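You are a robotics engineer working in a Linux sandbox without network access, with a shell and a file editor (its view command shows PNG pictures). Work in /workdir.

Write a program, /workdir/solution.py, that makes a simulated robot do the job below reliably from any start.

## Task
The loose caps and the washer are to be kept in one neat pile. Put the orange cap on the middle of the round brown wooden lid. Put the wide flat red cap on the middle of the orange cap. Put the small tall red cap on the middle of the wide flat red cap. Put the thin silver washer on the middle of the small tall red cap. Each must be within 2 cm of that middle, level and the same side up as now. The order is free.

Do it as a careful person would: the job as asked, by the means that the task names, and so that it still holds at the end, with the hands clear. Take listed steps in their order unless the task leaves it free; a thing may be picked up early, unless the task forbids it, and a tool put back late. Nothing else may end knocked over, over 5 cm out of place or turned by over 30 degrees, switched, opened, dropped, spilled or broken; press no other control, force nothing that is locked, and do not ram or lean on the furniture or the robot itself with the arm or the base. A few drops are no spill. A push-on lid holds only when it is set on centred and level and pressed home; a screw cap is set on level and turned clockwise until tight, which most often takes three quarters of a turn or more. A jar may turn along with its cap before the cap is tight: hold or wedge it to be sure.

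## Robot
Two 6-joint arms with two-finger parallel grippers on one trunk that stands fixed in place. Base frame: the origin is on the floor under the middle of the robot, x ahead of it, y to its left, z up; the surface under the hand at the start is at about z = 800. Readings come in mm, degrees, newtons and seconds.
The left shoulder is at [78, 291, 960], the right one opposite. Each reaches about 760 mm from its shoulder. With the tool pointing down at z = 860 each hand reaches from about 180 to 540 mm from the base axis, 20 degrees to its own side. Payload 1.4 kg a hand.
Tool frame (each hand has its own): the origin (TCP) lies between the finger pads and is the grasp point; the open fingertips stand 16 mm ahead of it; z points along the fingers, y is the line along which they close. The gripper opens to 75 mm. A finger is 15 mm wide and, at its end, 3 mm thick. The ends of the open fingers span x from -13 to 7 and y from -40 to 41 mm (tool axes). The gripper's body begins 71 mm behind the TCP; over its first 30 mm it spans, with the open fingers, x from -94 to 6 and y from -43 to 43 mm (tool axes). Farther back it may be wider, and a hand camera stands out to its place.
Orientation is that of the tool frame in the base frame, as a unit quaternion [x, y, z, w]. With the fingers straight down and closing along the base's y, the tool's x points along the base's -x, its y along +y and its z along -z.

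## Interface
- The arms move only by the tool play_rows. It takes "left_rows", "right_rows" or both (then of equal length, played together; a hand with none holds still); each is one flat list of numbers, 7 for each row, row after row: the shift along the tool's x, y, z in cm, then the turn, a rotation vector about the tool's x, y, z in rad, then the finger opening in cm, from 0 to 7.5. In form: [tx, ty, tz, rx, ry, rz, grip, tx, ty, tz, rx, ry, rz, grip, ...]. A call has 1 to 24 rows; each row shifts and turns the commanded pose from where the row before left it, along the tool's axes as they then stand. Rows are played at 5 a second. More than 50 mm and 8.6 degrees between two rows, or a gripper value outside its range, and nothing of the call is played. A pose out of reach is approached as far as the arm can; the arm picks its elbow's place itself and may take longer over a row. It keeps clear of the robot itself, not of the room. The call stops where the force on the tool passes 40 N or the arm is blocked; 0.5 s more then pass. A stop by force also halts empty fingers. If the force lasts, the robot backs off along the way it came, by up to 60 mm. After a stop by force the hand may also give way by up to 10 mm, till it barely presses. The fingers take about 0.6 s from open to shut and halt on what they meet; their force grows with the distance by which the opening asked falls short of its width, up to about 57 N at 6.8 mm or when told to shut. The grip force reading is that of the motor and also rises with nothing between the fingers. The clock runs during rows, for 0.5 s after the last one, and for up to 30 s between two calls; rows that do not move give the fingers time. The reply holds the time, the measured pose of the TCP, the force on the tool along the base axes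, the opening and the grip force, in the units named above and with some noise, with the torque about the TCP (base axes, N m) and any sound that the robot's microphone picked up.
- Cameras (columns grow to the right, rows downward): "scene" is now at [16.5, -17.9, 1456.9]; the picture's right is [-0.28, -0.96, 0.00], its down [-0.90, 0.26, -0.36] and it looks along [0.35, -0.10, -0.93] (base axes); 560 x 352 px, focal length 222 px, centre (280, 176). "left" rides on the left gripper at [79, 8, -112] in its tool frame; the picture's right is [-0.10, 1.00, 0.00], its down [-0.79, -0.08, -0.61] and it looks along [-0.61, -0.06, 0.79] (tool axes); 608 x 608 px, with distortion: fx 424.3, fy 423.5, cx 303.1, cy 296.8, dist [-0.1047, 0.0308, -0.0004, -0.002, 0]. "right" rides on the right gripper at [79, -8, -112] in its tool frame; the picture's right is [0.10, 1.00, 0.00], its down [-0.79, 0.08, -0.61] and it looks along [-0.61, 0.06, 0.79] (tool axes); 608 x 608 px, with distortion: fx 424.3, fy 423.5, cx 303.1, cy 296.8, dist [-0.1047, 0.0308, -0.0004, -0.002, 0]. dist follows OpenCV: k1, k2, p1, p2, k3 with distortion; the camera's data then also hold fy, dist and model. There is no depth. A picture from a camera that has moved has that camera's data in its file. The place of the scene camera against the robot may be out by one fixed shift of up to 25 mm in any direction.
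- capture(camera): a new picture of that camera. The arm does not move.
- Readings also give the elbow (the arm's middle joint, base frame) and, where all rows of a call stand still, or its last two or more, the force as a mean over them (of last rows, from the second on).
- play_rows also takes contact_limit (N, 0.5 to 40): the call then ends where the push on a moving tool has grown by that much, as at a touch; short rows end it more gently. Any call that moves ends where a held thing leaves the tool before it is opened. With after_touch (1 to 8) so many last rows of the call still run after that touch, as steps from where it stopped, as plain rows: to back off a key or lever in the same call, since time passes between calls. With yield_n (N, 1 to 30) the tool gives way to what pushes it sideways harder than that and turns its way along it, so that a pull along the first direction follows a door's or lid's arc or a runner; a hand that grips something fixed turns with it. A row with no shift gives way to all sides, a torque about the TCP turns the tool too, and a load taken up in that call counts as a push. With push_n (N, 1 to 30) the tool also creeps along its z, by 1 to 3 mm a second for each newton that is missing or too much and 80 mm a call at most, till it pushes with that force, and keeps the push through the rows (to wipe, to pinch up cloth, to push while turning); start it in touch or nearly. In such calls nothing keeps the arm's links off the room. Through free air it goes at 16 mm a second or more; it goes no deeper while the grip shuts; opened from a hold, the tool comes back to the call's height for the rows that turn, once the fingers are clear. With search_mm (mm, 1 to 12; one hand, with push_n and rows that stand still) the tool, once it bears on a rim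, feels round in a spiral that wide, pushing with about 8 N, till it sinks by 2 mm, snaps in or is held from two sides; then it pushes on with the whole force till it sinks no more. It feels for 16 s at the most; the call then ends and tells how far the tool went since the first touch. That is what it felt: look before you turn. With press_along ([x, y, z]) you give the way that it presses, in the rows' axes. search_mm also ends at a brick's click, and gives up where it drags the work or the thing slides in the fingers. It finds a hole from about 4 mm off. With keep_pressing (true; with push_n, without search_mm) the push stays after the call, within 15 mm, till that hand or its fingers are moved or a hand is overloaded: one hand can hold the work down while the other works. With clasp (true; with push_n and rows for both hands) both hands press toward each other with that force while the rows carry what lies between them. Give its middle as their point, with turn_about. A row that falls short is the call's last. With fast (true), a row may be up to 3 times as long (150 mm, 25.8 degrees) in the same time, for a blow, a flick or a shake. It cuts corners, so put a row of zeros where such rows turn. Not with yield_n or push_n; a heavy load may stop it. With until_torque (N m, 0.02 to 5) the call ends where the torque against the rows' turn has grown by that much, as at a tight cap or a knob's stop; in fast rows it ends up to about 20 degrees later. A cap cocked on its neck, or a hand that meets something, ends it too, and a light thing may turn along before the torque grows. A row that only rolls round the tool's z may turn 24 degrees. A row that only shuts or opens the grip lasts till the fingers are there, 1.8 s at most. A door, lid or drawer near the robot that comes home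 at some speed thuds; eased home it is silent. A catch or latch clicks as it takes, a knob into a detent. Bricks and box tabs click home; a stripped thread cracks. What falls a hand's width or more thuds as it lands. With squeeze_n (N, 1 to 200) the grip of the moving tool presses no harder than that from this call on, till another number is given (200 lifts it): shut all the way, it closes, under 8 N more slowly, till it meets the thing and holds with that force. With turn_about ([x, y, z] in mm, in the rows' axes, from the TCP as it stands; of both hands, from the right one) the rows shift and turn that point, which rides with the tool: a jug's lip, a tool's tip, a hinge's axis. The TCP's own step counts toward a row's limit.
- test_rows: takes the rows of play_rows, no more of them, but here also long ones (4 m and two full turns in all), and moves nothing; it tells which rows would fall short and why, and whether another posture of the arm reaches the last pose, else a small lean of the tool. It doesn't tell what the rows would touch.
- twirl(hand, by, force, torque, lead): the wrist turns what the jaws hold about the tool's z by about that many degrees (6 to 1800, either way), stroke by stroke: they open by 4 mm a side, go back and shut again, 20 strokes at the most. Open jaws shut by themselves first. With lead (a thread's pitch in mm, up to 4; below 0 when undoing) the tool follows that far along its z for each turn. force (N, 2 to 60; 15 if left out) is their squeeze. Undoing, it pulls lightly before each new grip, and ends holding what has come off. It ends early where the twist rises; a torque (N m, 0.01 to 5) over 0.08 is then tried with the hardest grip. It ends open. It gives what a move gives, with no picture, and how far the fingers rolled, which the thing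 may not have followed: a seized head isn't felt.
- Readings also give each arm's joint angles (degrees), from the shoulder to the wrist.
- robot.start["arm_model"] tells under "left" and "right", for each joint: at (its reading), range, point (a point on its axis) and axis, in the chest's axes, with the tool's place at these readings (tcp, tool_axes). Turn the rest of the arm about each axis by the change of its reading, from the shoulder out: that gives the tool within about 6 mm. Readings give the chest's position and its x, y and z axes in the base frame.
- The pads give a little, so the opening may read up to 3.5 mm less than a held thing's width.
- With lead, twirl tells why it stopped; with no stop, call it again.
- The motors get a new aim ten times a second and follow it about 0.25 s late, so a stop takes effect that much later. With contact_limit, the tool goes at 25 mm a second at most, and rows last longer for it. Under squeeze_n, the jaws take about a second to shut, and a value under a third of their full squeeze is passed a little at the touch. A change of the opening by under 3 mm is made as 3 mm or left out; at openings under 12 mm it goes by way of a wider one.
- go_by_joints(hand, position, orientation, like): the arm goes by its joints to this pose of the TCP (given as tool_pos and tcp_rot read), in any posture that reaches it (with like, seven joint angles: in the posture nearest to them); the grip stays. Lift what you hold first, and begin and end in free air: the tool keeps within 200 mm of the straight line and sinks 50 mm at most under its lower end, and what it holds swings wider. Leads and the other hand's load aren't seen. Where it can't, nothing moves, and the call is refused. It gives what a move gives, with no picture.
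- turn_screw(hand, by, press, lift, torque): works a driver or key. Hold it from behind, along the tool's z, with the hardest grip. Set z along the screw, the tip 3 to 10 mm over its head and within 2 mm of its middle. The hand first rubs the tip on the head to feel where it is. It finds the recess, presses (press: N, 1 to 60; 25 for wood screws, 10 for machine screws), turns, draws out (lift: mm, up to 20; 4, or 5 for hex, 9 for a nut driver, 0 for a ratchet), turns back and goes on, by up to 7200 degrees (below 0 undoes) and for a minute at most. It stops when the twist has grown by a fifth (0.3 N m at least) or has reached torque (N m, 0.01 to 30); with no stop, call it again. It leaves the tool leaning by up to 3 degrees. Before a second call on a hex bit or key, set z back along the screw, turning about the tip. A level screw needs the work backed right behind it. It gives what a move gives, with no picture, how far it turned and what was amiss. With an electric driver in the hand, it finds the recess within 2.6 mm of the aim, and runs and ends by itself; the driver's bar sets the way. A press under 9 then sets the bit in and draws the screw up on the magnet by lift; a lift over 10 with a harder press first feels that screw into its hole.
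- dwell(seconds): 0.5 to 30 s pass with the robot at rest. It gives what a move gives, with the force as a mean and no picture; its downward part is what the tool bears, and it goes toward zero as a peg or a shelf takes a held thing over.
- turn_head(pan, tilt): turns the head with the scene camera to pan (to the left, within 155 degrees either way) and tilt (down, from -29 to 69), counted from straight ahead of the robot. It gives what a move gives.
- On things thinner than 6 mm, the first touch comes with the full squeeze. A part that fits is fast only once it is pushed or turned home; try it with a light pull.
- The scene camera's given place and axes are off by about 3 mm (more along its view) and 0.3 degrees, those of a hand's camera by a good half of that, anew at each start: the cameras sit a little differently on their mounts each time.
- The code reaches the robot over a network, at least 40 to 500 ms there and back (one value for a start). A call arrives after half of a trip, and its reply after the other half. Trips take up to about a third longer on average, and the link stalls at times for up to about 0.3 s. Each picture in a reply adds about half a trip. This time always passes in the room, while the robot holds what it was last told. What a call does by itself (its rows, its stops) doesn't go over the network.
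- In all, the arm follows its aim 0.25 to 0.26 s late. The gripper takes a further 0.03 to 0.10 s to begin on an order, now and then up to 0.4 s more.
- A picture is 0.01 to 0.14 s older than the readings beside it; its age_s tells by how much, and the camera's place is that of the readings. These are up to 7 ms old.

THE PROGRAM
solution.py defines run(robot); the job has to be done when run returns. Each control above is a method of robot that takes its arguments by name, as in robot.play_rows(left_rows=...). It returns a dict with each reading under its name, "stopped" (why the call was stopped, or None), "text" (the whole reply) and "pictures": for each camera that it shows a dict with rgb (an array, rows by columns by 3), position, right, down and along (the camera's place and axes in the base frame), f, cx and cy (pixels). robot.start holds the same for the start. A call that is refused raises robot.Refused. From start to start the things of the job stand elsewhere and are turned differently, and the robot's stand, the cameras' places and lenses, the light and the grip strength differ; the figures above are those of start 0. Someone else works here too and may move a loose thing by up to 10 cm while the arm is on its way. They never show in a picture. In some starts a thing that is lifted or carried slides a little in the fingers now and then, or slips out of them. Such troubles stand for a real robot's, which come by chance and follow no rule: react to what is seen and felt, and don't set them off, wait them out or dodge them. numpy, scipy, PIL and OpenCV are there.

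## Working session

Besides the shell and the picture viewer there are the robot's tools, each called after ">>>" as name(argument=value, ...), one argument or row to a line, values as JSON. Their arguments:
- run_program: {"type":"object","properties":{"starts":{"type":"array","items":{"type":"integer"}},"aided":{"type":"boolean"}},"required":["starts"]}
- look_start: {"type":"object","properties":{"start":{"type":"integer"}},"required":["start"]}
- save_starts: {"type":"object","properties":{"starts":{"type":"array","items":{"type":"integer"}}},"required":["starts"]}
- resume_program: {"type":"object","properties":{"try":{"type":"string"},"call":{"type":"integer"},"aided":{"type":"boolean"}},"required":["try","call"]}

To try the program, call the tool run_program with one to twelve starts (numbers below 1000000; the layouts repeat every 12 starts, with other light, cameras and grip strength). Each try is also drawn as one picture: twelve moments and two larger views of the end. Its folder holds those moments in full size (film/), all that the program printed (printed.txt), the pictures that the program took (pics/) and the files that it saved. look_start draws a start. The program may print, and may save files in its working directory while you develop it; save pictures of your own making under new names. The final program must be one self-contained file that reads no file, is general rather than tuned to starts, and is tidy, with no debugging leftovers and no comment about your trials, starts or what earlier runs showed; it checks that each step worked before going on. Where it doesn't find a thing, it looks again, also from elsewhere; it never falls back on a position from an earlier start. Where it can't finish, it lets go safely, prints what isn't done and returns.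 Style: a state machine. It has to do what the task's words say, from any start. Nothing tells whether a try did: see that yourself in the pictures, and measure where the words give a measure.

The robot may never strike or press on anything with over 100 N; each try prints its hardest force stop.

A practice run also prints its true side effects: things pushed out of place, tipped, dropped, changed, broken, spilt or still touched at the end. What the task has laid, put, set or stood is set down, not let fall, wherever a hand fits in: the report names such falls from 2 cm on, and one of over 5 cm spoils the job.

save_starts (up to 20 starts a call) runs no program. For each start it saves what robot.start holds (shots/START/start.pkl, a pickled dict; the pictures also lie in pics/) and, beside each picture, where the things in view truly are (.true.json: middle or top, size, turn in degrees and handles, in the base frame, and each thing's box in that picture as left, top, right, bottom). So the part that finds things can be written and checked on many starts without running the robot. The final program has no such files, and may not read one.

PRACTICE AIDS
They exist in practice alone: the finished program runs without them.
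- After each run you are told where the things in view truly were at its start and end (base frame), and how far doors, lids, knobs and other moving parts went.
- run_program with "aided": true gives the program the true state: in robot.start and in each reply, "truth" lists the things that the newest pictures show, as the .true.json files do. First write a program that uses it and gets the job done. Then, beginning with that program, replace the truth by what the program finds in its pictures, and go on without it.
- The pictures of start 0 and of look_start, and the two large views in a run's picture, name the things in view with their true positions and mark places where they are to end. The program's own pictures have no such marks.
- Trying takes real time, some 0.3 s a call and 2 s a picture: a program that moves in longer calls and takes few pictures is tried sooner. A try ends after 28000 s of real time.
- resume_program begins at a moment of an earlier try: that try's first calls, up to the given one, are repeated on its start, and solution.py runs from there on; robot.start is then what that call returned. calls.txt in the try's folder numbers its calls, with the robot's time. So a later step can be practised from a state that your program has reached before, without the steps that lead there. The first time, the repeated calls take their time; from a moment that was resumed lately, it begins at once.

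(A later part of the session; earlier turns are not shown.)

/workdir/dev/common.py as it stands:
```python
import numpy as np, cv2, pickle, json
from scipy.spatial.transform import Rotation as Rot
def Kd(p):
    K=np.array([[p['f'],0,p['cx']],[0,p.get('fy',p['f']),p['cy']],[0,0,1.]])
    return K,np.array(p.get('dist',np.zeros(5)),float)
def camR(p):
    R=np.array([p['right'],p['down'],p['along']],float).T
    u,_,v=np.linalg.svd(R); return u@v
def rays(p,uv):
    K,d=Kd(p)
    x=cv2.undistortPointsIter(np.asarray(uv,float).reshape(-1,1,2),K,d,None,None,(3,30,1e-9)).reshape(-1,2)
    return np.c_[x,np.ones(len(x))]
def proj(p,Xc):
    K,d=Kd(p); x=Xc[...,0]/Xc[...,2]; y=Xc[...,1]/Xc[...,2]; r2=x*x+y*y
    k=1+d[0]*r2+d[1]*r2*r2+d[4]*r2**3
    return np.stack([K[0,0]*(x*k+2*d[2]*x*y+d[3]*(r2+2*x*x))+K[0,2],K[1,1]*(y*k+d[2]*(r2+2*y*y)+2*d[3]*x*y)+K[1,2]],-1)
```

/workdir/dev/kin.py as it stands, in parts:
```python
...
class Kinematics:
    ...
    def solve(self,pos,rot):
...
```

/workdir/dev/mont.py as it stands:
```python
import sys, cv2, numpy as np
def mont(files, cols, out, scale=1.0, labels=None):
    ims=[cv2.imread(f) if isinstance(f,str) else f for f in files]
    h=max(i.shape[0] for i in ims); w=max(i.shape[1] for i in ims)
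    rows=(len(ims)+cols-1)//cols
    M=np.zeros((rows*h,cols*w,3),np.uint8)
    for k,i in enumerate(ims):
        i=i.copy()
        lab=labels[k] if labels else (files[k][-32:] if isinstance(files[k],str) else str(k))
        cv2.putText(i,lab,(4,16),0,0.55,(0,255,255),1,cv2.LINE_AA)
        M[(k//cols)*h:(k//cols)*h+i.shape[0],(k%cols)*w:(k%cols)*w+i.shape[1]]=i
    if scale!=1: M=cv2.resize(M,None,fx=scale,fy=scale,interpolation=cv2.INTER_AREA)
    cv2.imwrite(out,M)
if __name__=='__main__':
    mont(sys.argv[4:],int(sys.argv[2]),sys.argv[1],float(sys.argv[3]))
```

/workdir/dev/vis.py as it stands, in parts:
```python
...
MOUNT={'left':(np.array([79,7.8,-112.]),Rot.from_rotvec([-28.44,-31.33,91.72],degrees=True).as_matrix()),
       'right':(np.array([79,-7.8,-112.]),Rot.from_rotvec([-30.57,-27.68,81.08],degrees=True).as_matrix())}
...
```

```bash
cd /workdir; cat > dev/t4.py <<'E'
import sys; sys.path.insert(0,'dev')
from common import *
from kin import *
np.set_printoptions(suppress=True,linewidth=220)
for st,hs in ((2,('left',)),(4,('right',))):
  L=pickle.load(open(f'runs/004_start{st}/log.pkl','rb')); s=pickle.load(open(f'shots/{st}/start.pkl','rb'))
  for h in hs:
    k=Kinematics(s,h); qp=None; print(st,h)
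    for d in L:
        if d['kind']!='move' or d['h']!=h: continue
        r=d['read']; p=np.array(r[h+'_tool_pos']); R=Rot.from_quat(r[h+'_tcp_rot']).as_matrix()
        q,e=k.solve([d['cmd'][0],p],np.array([d['cmd'][1],R])); q=np.degrees(q)
        if qp is not None:
            if d['tag']=='rand': print(d['tag'],'dq',(q[0]-qp).round(1),'lag',(q[1]-q[0]).round(2),'err',(p-d['cmd'][0]).round(1))
            elif d['tag']: print(d['tag'],d['cmd'][0][2],'err',(p-d['cmd'][0]).round(1),'z',p[2],'lag',(q[1]-q[0]).round(1)[1:4],'F',r[h+'_contact_force'],'stop' if r['stopped'] else '')
        qp=q[0]
E
python3 dev/t4.py
```

```text
2 left
rand dq [ 0.1 -0.1 -0.4  0.4  0.   0.1] lag [-0.34 -0.65  0.77 -0.1  -0.49 -0.06] err [-3.   1.1  0.5]
rand dq [-0.1 -0.2  0.4 -0.1 -0.  -0.1] lag [-0.25 -0.42  0.42  0.01 -0.47  0.02] err [-1.9  0.4  0.6]
rand dq [ 0.3  1.2 -0.3 -0.9  0.1  0.3] lag [-0.41 -0.65  0.69  0.2  -0.54 -0.24] err [-3.7  1.6  0.8]
rand dq [ 3.6  0.1 -0.5  0.4  0.9  3.5] lag [-0.24 -0.8   0.93 -0.27 -0.64 -0.52] err [-3.   0.6  0.7]
rand dq [-3.7 -1.3  1.3 -0.1 -1.  -3.6] lag [ 0.33  0.44 -0.05 -0.24 -0.01  0.32] err [ 0.4 -2.5 -2.3]
rand dq [-2.   1.  -1.2  0.2 -0.5 -1.9] lag [ 0.26 -0.49  0.58 -0.27  0.24  0.44] err [-1.6 -1.2  0.5]
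rand dq [ 2.1  0.1 -0.7  0.6  0.5  2. ] lag [-0.16 -0.42  0.53 -0.3  -0.12 -0.16] err [-1.1  0.9  0.3]
rand dq [ 0.9  0.2  2.2 -2.4  0.2  0.9] lag [-0.14 -0.58 -0.33  0.34 -0.33 -0.23] err [ 1.4 -0.1  4.8]
rand dq [-1.4 -1.3  2.1 -0.8 -0.4 -1.4] lag [ 0.44  0.65 -0.43  0.73 -0.16  0.33] err [-1.9 -3.2 -2.2]
rand dq [-0.4 -0.3 -2.6  2.9 -0.1 -0.4] lag [ 0.32  0.82  0.42 -0.05  0.06  0.41] err [-3.6 -1.8 -6.7]
rand dq [ 0.9  0.8 -0.5 -0.2  0.2  0.9] lag [-0.18  0.14  0.52  0.3  -0.08 -0.18] err [-4.3  1.5 -3.3]
rand dq [ 1.4  2.2 -6.7  4.6  0.4  1.4] lag [-0.17 -0.69  0.72 -0.48 -0.36 -0.38] err [-1.   0.5  1.2]
rand dq [-2.1 -1.7  5.8 -4.1 -0.6 -2.1] lag [ 0.2   0.87 -0.4   0.48 -0.09  0.2 ] err [-1.2 -1.6 -3.6]
rand dq [-2.2  0.4 -3.9  3.5 -0.6 -2.1] lag [ 0.18  0.45  0.5  -0.21  0.32  0.35] err [-2.4 -0.3 -4.9]
down 850.0 err [ 2.4 -0.2  5.7] z 855.7 lag [-0.6 -0.5  0.5] F [0.4, -0.8, 1.1] 
step 835.0 err [ 0.8 -0.2  4. ] z 839.0 lag [-0.5 -0.3  0.5] F [-3.0, 0.5, 2.1] 
step 832.0 err [ 1.8 -0.2  4.4] z 836.4 lag [-0.6 -0.3  0.3] F [-0.2, 0.5, 2.6] 
step 829.0 err [ 1.8 -0.6  4.2] z 833.2 lag [-0.5 -0.3  0.2] F [-0.5, 1.2, 2.9] 
step 826.0 err [ 1.8 -0.2  3.9] z 829.9 lag [-0.5 -0.2  0.2] F [0.7, -0.5, 1.8] 
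step 823.0 err [ 1.8 -0.4  3.9] z 826.9 lag [-0.5 -0.2  0.2] F [0.0, 0.1, 3.3] 
step 820.0 err [ 0.8 -0.4  3.4] z 823.4 lag [-0.6 -0.   0.1] F [-0.1, 0.6, 2.2] 
step 817.0 err [ 1.8 -0.2  3.9] z 820.9 lag [-0.5 -0.2  0.2] F [0.2, -0.1, 1.4] 
step 814.0 err [ 1.6 -0.4  4.1] z 818.1 lag [-0.6 -0.1  0.2] F [0.6, 0.6, 2.3] 
step 811.0 err [ 1.9 -0.3  6.6] z 817.6 lag [-0.9 -0.4  0.7] F [0.9, 0.5, 4.5] 
step 808.0 err [ 1.9 -0.4  9.6] z 817.6 lag [-1.2 -0.7  1.3] F [-0.2, 0.3, 6.2] 
step 805.0 err [ 1.9 -0.3 12.3] z 817.3 lag [-1.6 -0.9  1.9] F [-1.6, 0.4, 8.9] 
step 802.0 err [ 2.  -0.3 15.2] z 817.2 lag [-1.9 -1.1  2.5] F [-0.7, 0.2, 9.6] 
step 799.0 err [ 2.  -0.6 17.9] z 816.9 lag [-2.4 -1.2  2.9] F [0.3, 0.4, 12.3] 
step 796.0 err [ 2.  -0.7 20.7] z 816.7 lag [-2.8 -1.4  3.5] F [-0.6, 0.5, 13.7] 
up 860.0 err [-2.7  1.1 -5.2] z 854.8 lag [ 0.5  0.5 -0.3] F [0.2, -1.1, -2.7] 
down 835.0 err [ 2.3 -0.4  4.2] z 839.2 lag [-0.5 -0.3  0.1] F [-0.1, -1.0, 2.3] 
lim2/5 790.0 err [ 1.2 -0.1 28.2] z 818.2 lag [-3.8 -1.8  5.1] F [3.2, -0.2, 1.4] stop
up 860.0 err [-4.6  0.7 -6. ] z 854.0 lag [ 0.2  1.1 -0.6] F [3.1, -0.7, -1.6] 
down 835.0 err [ 0.4 -0.3  4.1] z 839.1 lag [-1.   0.4 -0.2] F [0.5, 1.1, 2.6] 
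lim4/5 790.0 err [-0.4  0.5 28.1] z 818.1 lag [-4.  -1.5  5.1] F [-2.7, -0.5, -0.4] stop
up 860.0 err [-4.4 -0.1 -5.9] z 854.1 lag [ 0.3  1.  -0.6] F [-1.5, 1.1, -1.4] 
down 835.0 err [ 1.2 -0.6  5.2] z 840.2 lag [-0.8 -0.1  0.2] F [0.8, 0.9, 2.6] 
lim4/2 790.0 err [ 1.1 -0.5 28.1] z 818.1 lag [-3.8 -1.8  5.1] F [2.5, -0.3, 0.3] stop
up 860.0 err [-5.1  0.5 -5.4] z 854.6 lag [ 0.1  1.2 -0.5] F [0.6, -0.3, -3.1] 
down 835.0 err [ 0.  -0.2  4.9] z 839.9 lag [-1.   0.3  0.1] F [0.1, -0.1, 2.7] 
lim7/5 790.0 err [-2.4  0.3 27.9] z 817.9 lag [-4.1 -1.3  5.4] F [1.1, 0.4, 2.0] stop
up 900.0 err [-1.6 -0.4 -6.3] z 893.7 lag [ 0.7  0.5 -0.5] F [1.2, 1.0, -2.1] 
4 right
rand dq [ 1.3  5.1 -2.  -3.1  0.   1.3] lag [-0.53  0.09  0.06  0.54  0.03 -0.31] err [-3.1 -2.4 -0.1]
rand dq [-5.2 -2.8 -2.4  5.2 -0.  -5.2] lag [-0.09  0.74  0.76 -0.25  0.16  0.24] err [-4.4  0.2 -5.7]
rand dq [ 6.3  0.9  5.7 -6.6  0.   6.3] lag [-0.26 -0.19  0.06  0.25  0.12 -0.04] err [-1.2 -1.4  0.8]
rand dq [-2.8 -3.5 -1.5  5.  -0.  -2.8] lag [-0.24  0.44  0.93  0.01  0.09  0.08] err [-6.3 -0.4 -4.6]
rand dq [ 2.4 -3.1  6.3 -3.3  0.   2.4] lag [-0.64  0.31  0.3   0.2   0.03 -0.43] err [-3.4 -2.6 -1.8]
rand dq [-2.1  3.6 -6.1  2.5 -0.  -2.1] lag [-0.17 -0.56  1.26 -0.26  0.14  0.16] err [-5.8 -0.3 -2.1]
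rand dq [ 0.4 -0.7 -0.6  1.3  0.   0.4] lag [-0.41  0.08  1.03 -0.32  0.05 -0.2 ] err [-5.1 -1.4 -3.9]
rand dq [-2.7  5.4 -3.7 -1.7 -0.  -2.7] lag [ 0.01 -0.64  1.37 -0.17  0.17  0.34] err [-6.5  0.9 -1.8]
rand dq [ 2.2 -4.9  3.1  1.9  0.   2.2] lag [-0.11  0.41  0.41 -0.37  0.14  0.11] err [-1.5 -0.6 -3.2]
rand dq [-0.9 -0.2  3.8 -3.6 -0.  -0.9] lag [0.32 0.27 0.55 0.21 0.07 0.54] err [-4.4  2.1 -2.6]
rand dq [ 1.  -0.3 -2.3  2.6  0.   1. ] lag [-0.14  0.39  1.56 -0.59  0.08  0.19] err [-7.5  0.3 -7. ]
rand dq [ 2.  -0.6  1.4 -0.7  0.   2. ] lag [-0.22  0.33  0.4  -0.04  0.02 -0.01] err [-2.8 -0.7 -2.6]
rand dq [-2.2  2.2 -2.5  0.3 -0.  -2.2] lag [ 0.15 -0.34  1.1  -0.31  0.14  0.48] err [-4.7  1.2 -2.4]
rand dq [ 0.2 -0.7  0.5  0.2  0.   0.2] lag [-0.14  0.27  0.58 -0.16  0.04  0.19] err [-3.2 -0.2 -3. ]
down 850.0 err [ 0.  -0.3 -1.5] z 848.5 lag [ 0.3  0.1 -0.2] F [1.1, 0.6, 2.6] 
step 835.0 err [-1.1 -0.5 -0.1] z 834.9 lag [0.  0.1 0.2] F [-0.6, 1.2, 3.3] 
step 832.0 err [-0.9 -0.5  0.1] z 832.1 lag [-0.1  0.1  0.1] F [0.1, 0.5, 1.8] 
step 829.0 err [-0.6 -0.7  1. ] z 830.0 lag [-0.1 -0.1  0.3] F [-1.0, 0.3, 1.5] 
step 826.0 err [-1.7 -0.3  0. ] z 826.0 lag [-0.1  0.2  0.1] F [0.4, 0.0, 2.0] 
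step 823.0 err [-1.2 -0.5  0.2] z 823.2 lag [-0.1  0.2  0.1] F [-0.5, -0.1, 1.8] 
step 820.0 err [-1.  -0.4  0.8] z 820.8 lag [-0.1 -0.1  0.4] F [-0.4, 0.6, 2.1] 
step 817.0 err [-2.4 -0.7  1.2] z 818.2 lag [-0.4  0.2  0.4] F [0.2, 0.0, 1.7] 
step 814.0 err [-2.1 -0.5  1.8] z 815.8 lag [-0.4  0.1  0.5] F [0.7, 0.0, 2.6] 
step 811.0 err [-1.9 -0.6  4.6] z 815.6 lag [-0.9 -0.1  1.1] F [0.1, 0.3, 4.8] 
step 808.0 err [-1.9 -0.6  7.4] z 815.4 lag [-1.4 -0.3  1.8] F [-1.8, 0.1, 7.6] 
step 805.0 err [-1.8 -0.4 10.1] z 815.1 lag [-1.8 -0.5  2.4] F [-1.3, -0.4, 9.9] 
step 802.0 err [-1.9 -0.7 12.9] z 814.9 lag [-2.2 -0.7  3.1] F [-1.3, 0.0, 11.9] 
step 799.0 err [-1.8 -0.6 15.6] z 814.6 lag [-2.7 -1.   3.7] F [-3.0, -0.3, 15.2] 
step 796.0 err [-1.9 -0.5 18.5] z 814.5 lag [-3.2 -1.2  4.4] F [-0.4, -0.5, 17.7] 
up 860.0 err [-4.7 -1.2 -5.1] z 854.9 lag [ 0.8  0.6 -0.2] F [1.2, 0.7, -3.3] 
down 835.0 err [-0.4 -0.7  1.3] z 836.3 lag [-0.3  0.   0.2] F [0.1, 0.0, 2.8] 
lim2/5 790.0 err [-1.  -1.1 26.2] z 816.2 lag [-4.  -2.2  6.6] F [-0.9, 0.3, 0.6] stop
up 860.0 err [-2.5 -0.3 -4.1] z 855.9 lag [ 0.8  0.3 -0.2] F [-2.1, -0.2, -2.6] 
down 835.0 err [ 3.3 -2.1  1.7] z 836.7 lag [-0.1 -0.5 -0. ] F [-0.3, 1.5, 3.5] 
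lim4/5 790.0 err [ 3.3 -1.1 26.1] z 816.1 lag [-3.9 -2.5  6. ] F [1.3, -0.8, 0.6] stop
up 860.0 err [-5.1 -0.1 -3.7] z 856.3 lag [ 0.1  0.9 -0.3] F [0.1, 0.4, -2.1] 
down 835.0 err [-1.2 -0.6  2.5] z 837.5 lag [-1.1  0.5 -0. ] F [0.2, 0.7, 2.1] 
lim4/2 790.0 err [-0.6 -0.8 26. ] z 816.0 lag [-4.6 -1.5  5.7] F [2.5, -0.9, 1.4] stop
up 860.0 err [-4.6  0.7 -5.6] z 854.4 lag [ 0.3  1.2 -0.8] F [-1.4, -0.3, -2.1] 
down 835.0 err [ 0.6 -0.3  1.6] z 836.6 lag [-0.6  0.2 -0.2] F [-1.8, -0.2, 3.4] 
lim7/5 790.0 err [-2.8  0.  25.9] z 815.9 lag [-4.4 -1.6  6.3] F [-2.4, 0.3, 1.7] stop
up 900.0 err [ 0.4  0.1 -4.6] z 895.4 lag [ 1.4 -0.3 -0.1] F [-2.4, -0.2, -2.2] 
```

```bash
cd /workdir; python3 - <<'E'
import sys; sys.path.insert(0,'dev')
from common import *
from vis import MOUNT
np.set_printoptions(suppress=True,linewidth=220)
for h in ('left','right'):
    G=[];PG=[]
    tips=np.array([[4,-38.5,15],[4,38.5,15.]])
    for i in range(20):
        s=pickle.load(open(f'shots/{i}/start.pkl','rb')); p=s['pictures'][h]; R=Rot.from_quat(s[h+'_tcp_rot']).as_matrix()
        t=R.T@(p['position']-np.array(s[h+'_tool_pos'])); Rc=R.T@camR(p)
        PG.append(proj(p,(tips-t)@Rc))
        g=np.log(cv2.cvtColor(p['rgb'],cv2.COLOR_RGB2GRAY).astype(np.float32)+10); G.append(cv2.GaussianBlur(g,(0,0),1)-cv2.GaussianBlur(g,(0,0),4))
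    PN=proj(p,(tips-MOUNT[h][0])@MOUNT[h][1]); PG=np.array(PG); print(h,'nominal px',PN.round(1).ravel())
    for k in range(2):
        u,v=PN[k].round().astype(int); S=np.zeros((20,2),int); ref=G[0][v-15:v+45,u-25:u+25]
        for it in range(3):
            for i in range(20):
                m=cv2.matchTemplate(G[i][v-25:v+55,u-35:u+35],ref,cv2.TM_CCOEFF_NORMED); S[i]=np.array(cv2.minMaxLoc(m)[3])-10
            S-=np.median(S,0).astype(int)
            ref=np.mean([G[i][v-15+S[i,1]:v+45+S[i,1],u-25+S[i,0]:u+25+S[i,0]] for i in range(20)],0)
        d=PG[:,k]-PN[k]
        print(' tip',k,'shift sd',S.std(0).round(1),'given shift mean/sd',d.mean(0).round(1),d.std(0).round(1),'diff sd',(S-d).std(0).round(1), 'max',np.abs(S).max(0))
        im=cv2.resize(np.clip(ref*900+128,0,255).astype(np.uint8),None,fx=6,fy=6,interpolation=cv2.INTER_CUBIC); im=cv2.cvtColor(im,cv2.COLOR_GRAY2BGR)
        out=np.array([(x,(-1,1)[k]*37.5,z) for x,z in ((-13,5),(-6,16),(6,16),(7.5,5))]); q=(proj(p,(out-MOUNT[h][0])@MOUNT[h][1])-[u-25,v-15]+0.5)*6
        cv2.polylines(im,[q.astype(np.int32)],False,(0,0,255)); cv2.imwrite(f'dev/tip_{h}{k}.png',im)
E
python3 dev/mont.py dev/m1.png 4 1 dev/tip_*.png
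```

```text
left nominal px [193.1 254.1 413.  235.8]
 tip 0 shift sd [3.  2.8] given shift mean/sd [ 0.6 -0.8] [3.5 2.4] diff sd [4.6 4.1] max [7 7]
 tip 1 shift sd [3.7 2.8] given shift mean/sd [-0.2 -0.8] [3.6 2.6] diff sd [5.8 4.3] max [7 6]
right nominal px [192.3 235.5 412.3 254.3]
 tip 0 shift sd [3.2 3. ] given shift mean/sd [ 0.9 -2.9] [1.2 1.2] diff sd [2.9 3.3] max [7 6]
 tip 1 shift sd [3.2 2.6] given shift mean/sd [-1.1 -3. ] [1.1 1.2] diff sd [2.8 2.9] max [6 4]
```

View /workdir/dev/m1.png

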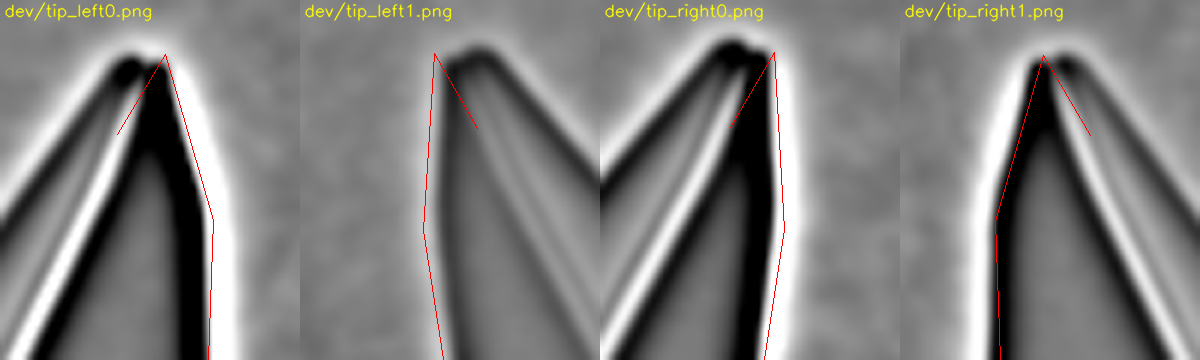

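```bash
cd /workdir; python3 - <<'E'
import sys; sys.path.insert(0,'dev')
from common import *
from vis import MOUNT
np.set_printoptions(suppress=True,linewidth=220)
from scipy.ndimage import map_coordinates
for h in ('left','right'):
    G=[];GG=[]
    tips=np.array([[4,-38.5,15],[4,38.5,15.]])
    for i in range(20):
        s=pickle.load(open(f'shots/{i}/start.pkl','rb')); p=s['pictures'][h]
        g=np.log(cv2.cvtColor(p['rgb'],cv2.COLOR_RGB2GRAY).astype(np.float32)+10); G.append(cv2.GaussianBlur(g,(0,0),1)-cv2.GaussianBlur(g,(0,0),4)); GG.append(g)
    t,Rc=MOUNT[h]; PN=proj(p,(tips-t)@Rc)
    for k in range(2):
        u,v=PN[k].round().astype(int); S=np.zeros((20,2),int); ref=G[0][v-15:v+45,u-25:u+25]
        for it in range(3):
            for i in range(20):
                m=cv2.matchTemplate(G[i][v-25:v+55,u-35:u+35],ref,cv2.TM_CCOEFF_NORMED); S[i]=np.array(cv2.minMaxLoc(m)[3])-10
            S-=np.round(np.mean(S,0)).astype(int)
            ref=np.mean([G[i][v-15+S[i,1]:v+45+S[i,1],u-25+S[i,0]:u+25+S[i,0]] for i in range(20)],0)
        M=np.mean([np.roll(GG[i],-S[i,::-1],(0,1)) for i in range(20)],0); sg=(-1,1)[k]
        def edge(P,vals):
            uv=proj(p,(P-t)@Rc); a=map_coordinates(M,uv.T[::-1],order=1); d=np.gradient(a); return vals[np.argmax(d)].round(1)
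        xs=np.arange(-2,-40,-0.2); ts=np.arange(1,25,0.1)
        print(h,k,'far x at z',[(z,float(edge(np.c_[xs,xs*0+sg*37.5,xs*0+z],xs))) for z in (12,8,4,0,-5,-10,-15)])
        print('    outer t at z',[(z,float(edge(np.c_[ts*0+7,sg*(37.5+ts),ts*0+z],ts))) for z in (14,10,5,0,-5,-10,-20,-30)])
L=pickle.load(open('runs/003_start10/log.pkl','rb'))
for h in ('left','right'):
    T=np.array([Rot.from_quat(d['read'][h+'_tcp_rot']).inv().apply(d['pic']['position']-d['read'][h+'_tool_pos']) for d in L if d['cam']==h]); print(T.std(0).round(2),np.abs(T-T.mean(0)).max(0).round(2))
E
```

```text
left 0 far x at z [(12, -7.8), (8, -12.4), (4, -16.2), (0, -19.6), (-5, -23.2), (-10, -27.0), (-15, -30.2)]
    outer t at z [(14, 2.1), (10, 2.5), (5, 3.4), (0, 4.6), (-5, 5.2), (-10, 6.1), (-20, 2.1), (-30, 1.0)]
left 1 far x at z [(12, -5.8), (8, -10.4), (4, -13.4), (0, -17.0), (-5, -19.8), (-10, -23.0), (-15, -25.2)]
    outer t at z [(14, 2.8), (10, 3.3), (5, 4.4), (0, 5.1), (-5, 6.2), (-10, 7.0), (-20, 10.6), (-30, 15.0)]
right 0 far x at z [(12, -5.4), (8, -8.2), (4, -12.6), (0, -16.0), (-5, -18.6), (-10, -22.6), (-15, -24.2)]
    outer t at z [(14, 2.9), (10, 3.6), (5, 4.5), (0, 5.4), (-5, 6.3), (-10, 7.1), (-20, 1.5), (-30, 2.0)]
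right 1 far x at z [(12, -9.2), (8, -12.6), (4, -16.2), (0, -19.2), (-5, -21.4), (-10, -26.0), (-15, -28.8)]
    outer t at z [(14, 2.3), (10, 2.7), (5, 4.1), (0, 4.8), (-5, 5.9), (-10, 1.6), (-20, 1.0), (-30, 1.4)]
[0.34 0.34 0.33] [0.68 0.56 0.61]
[0.28 0.16 0.15] [0.54 0.32 0.27]
```

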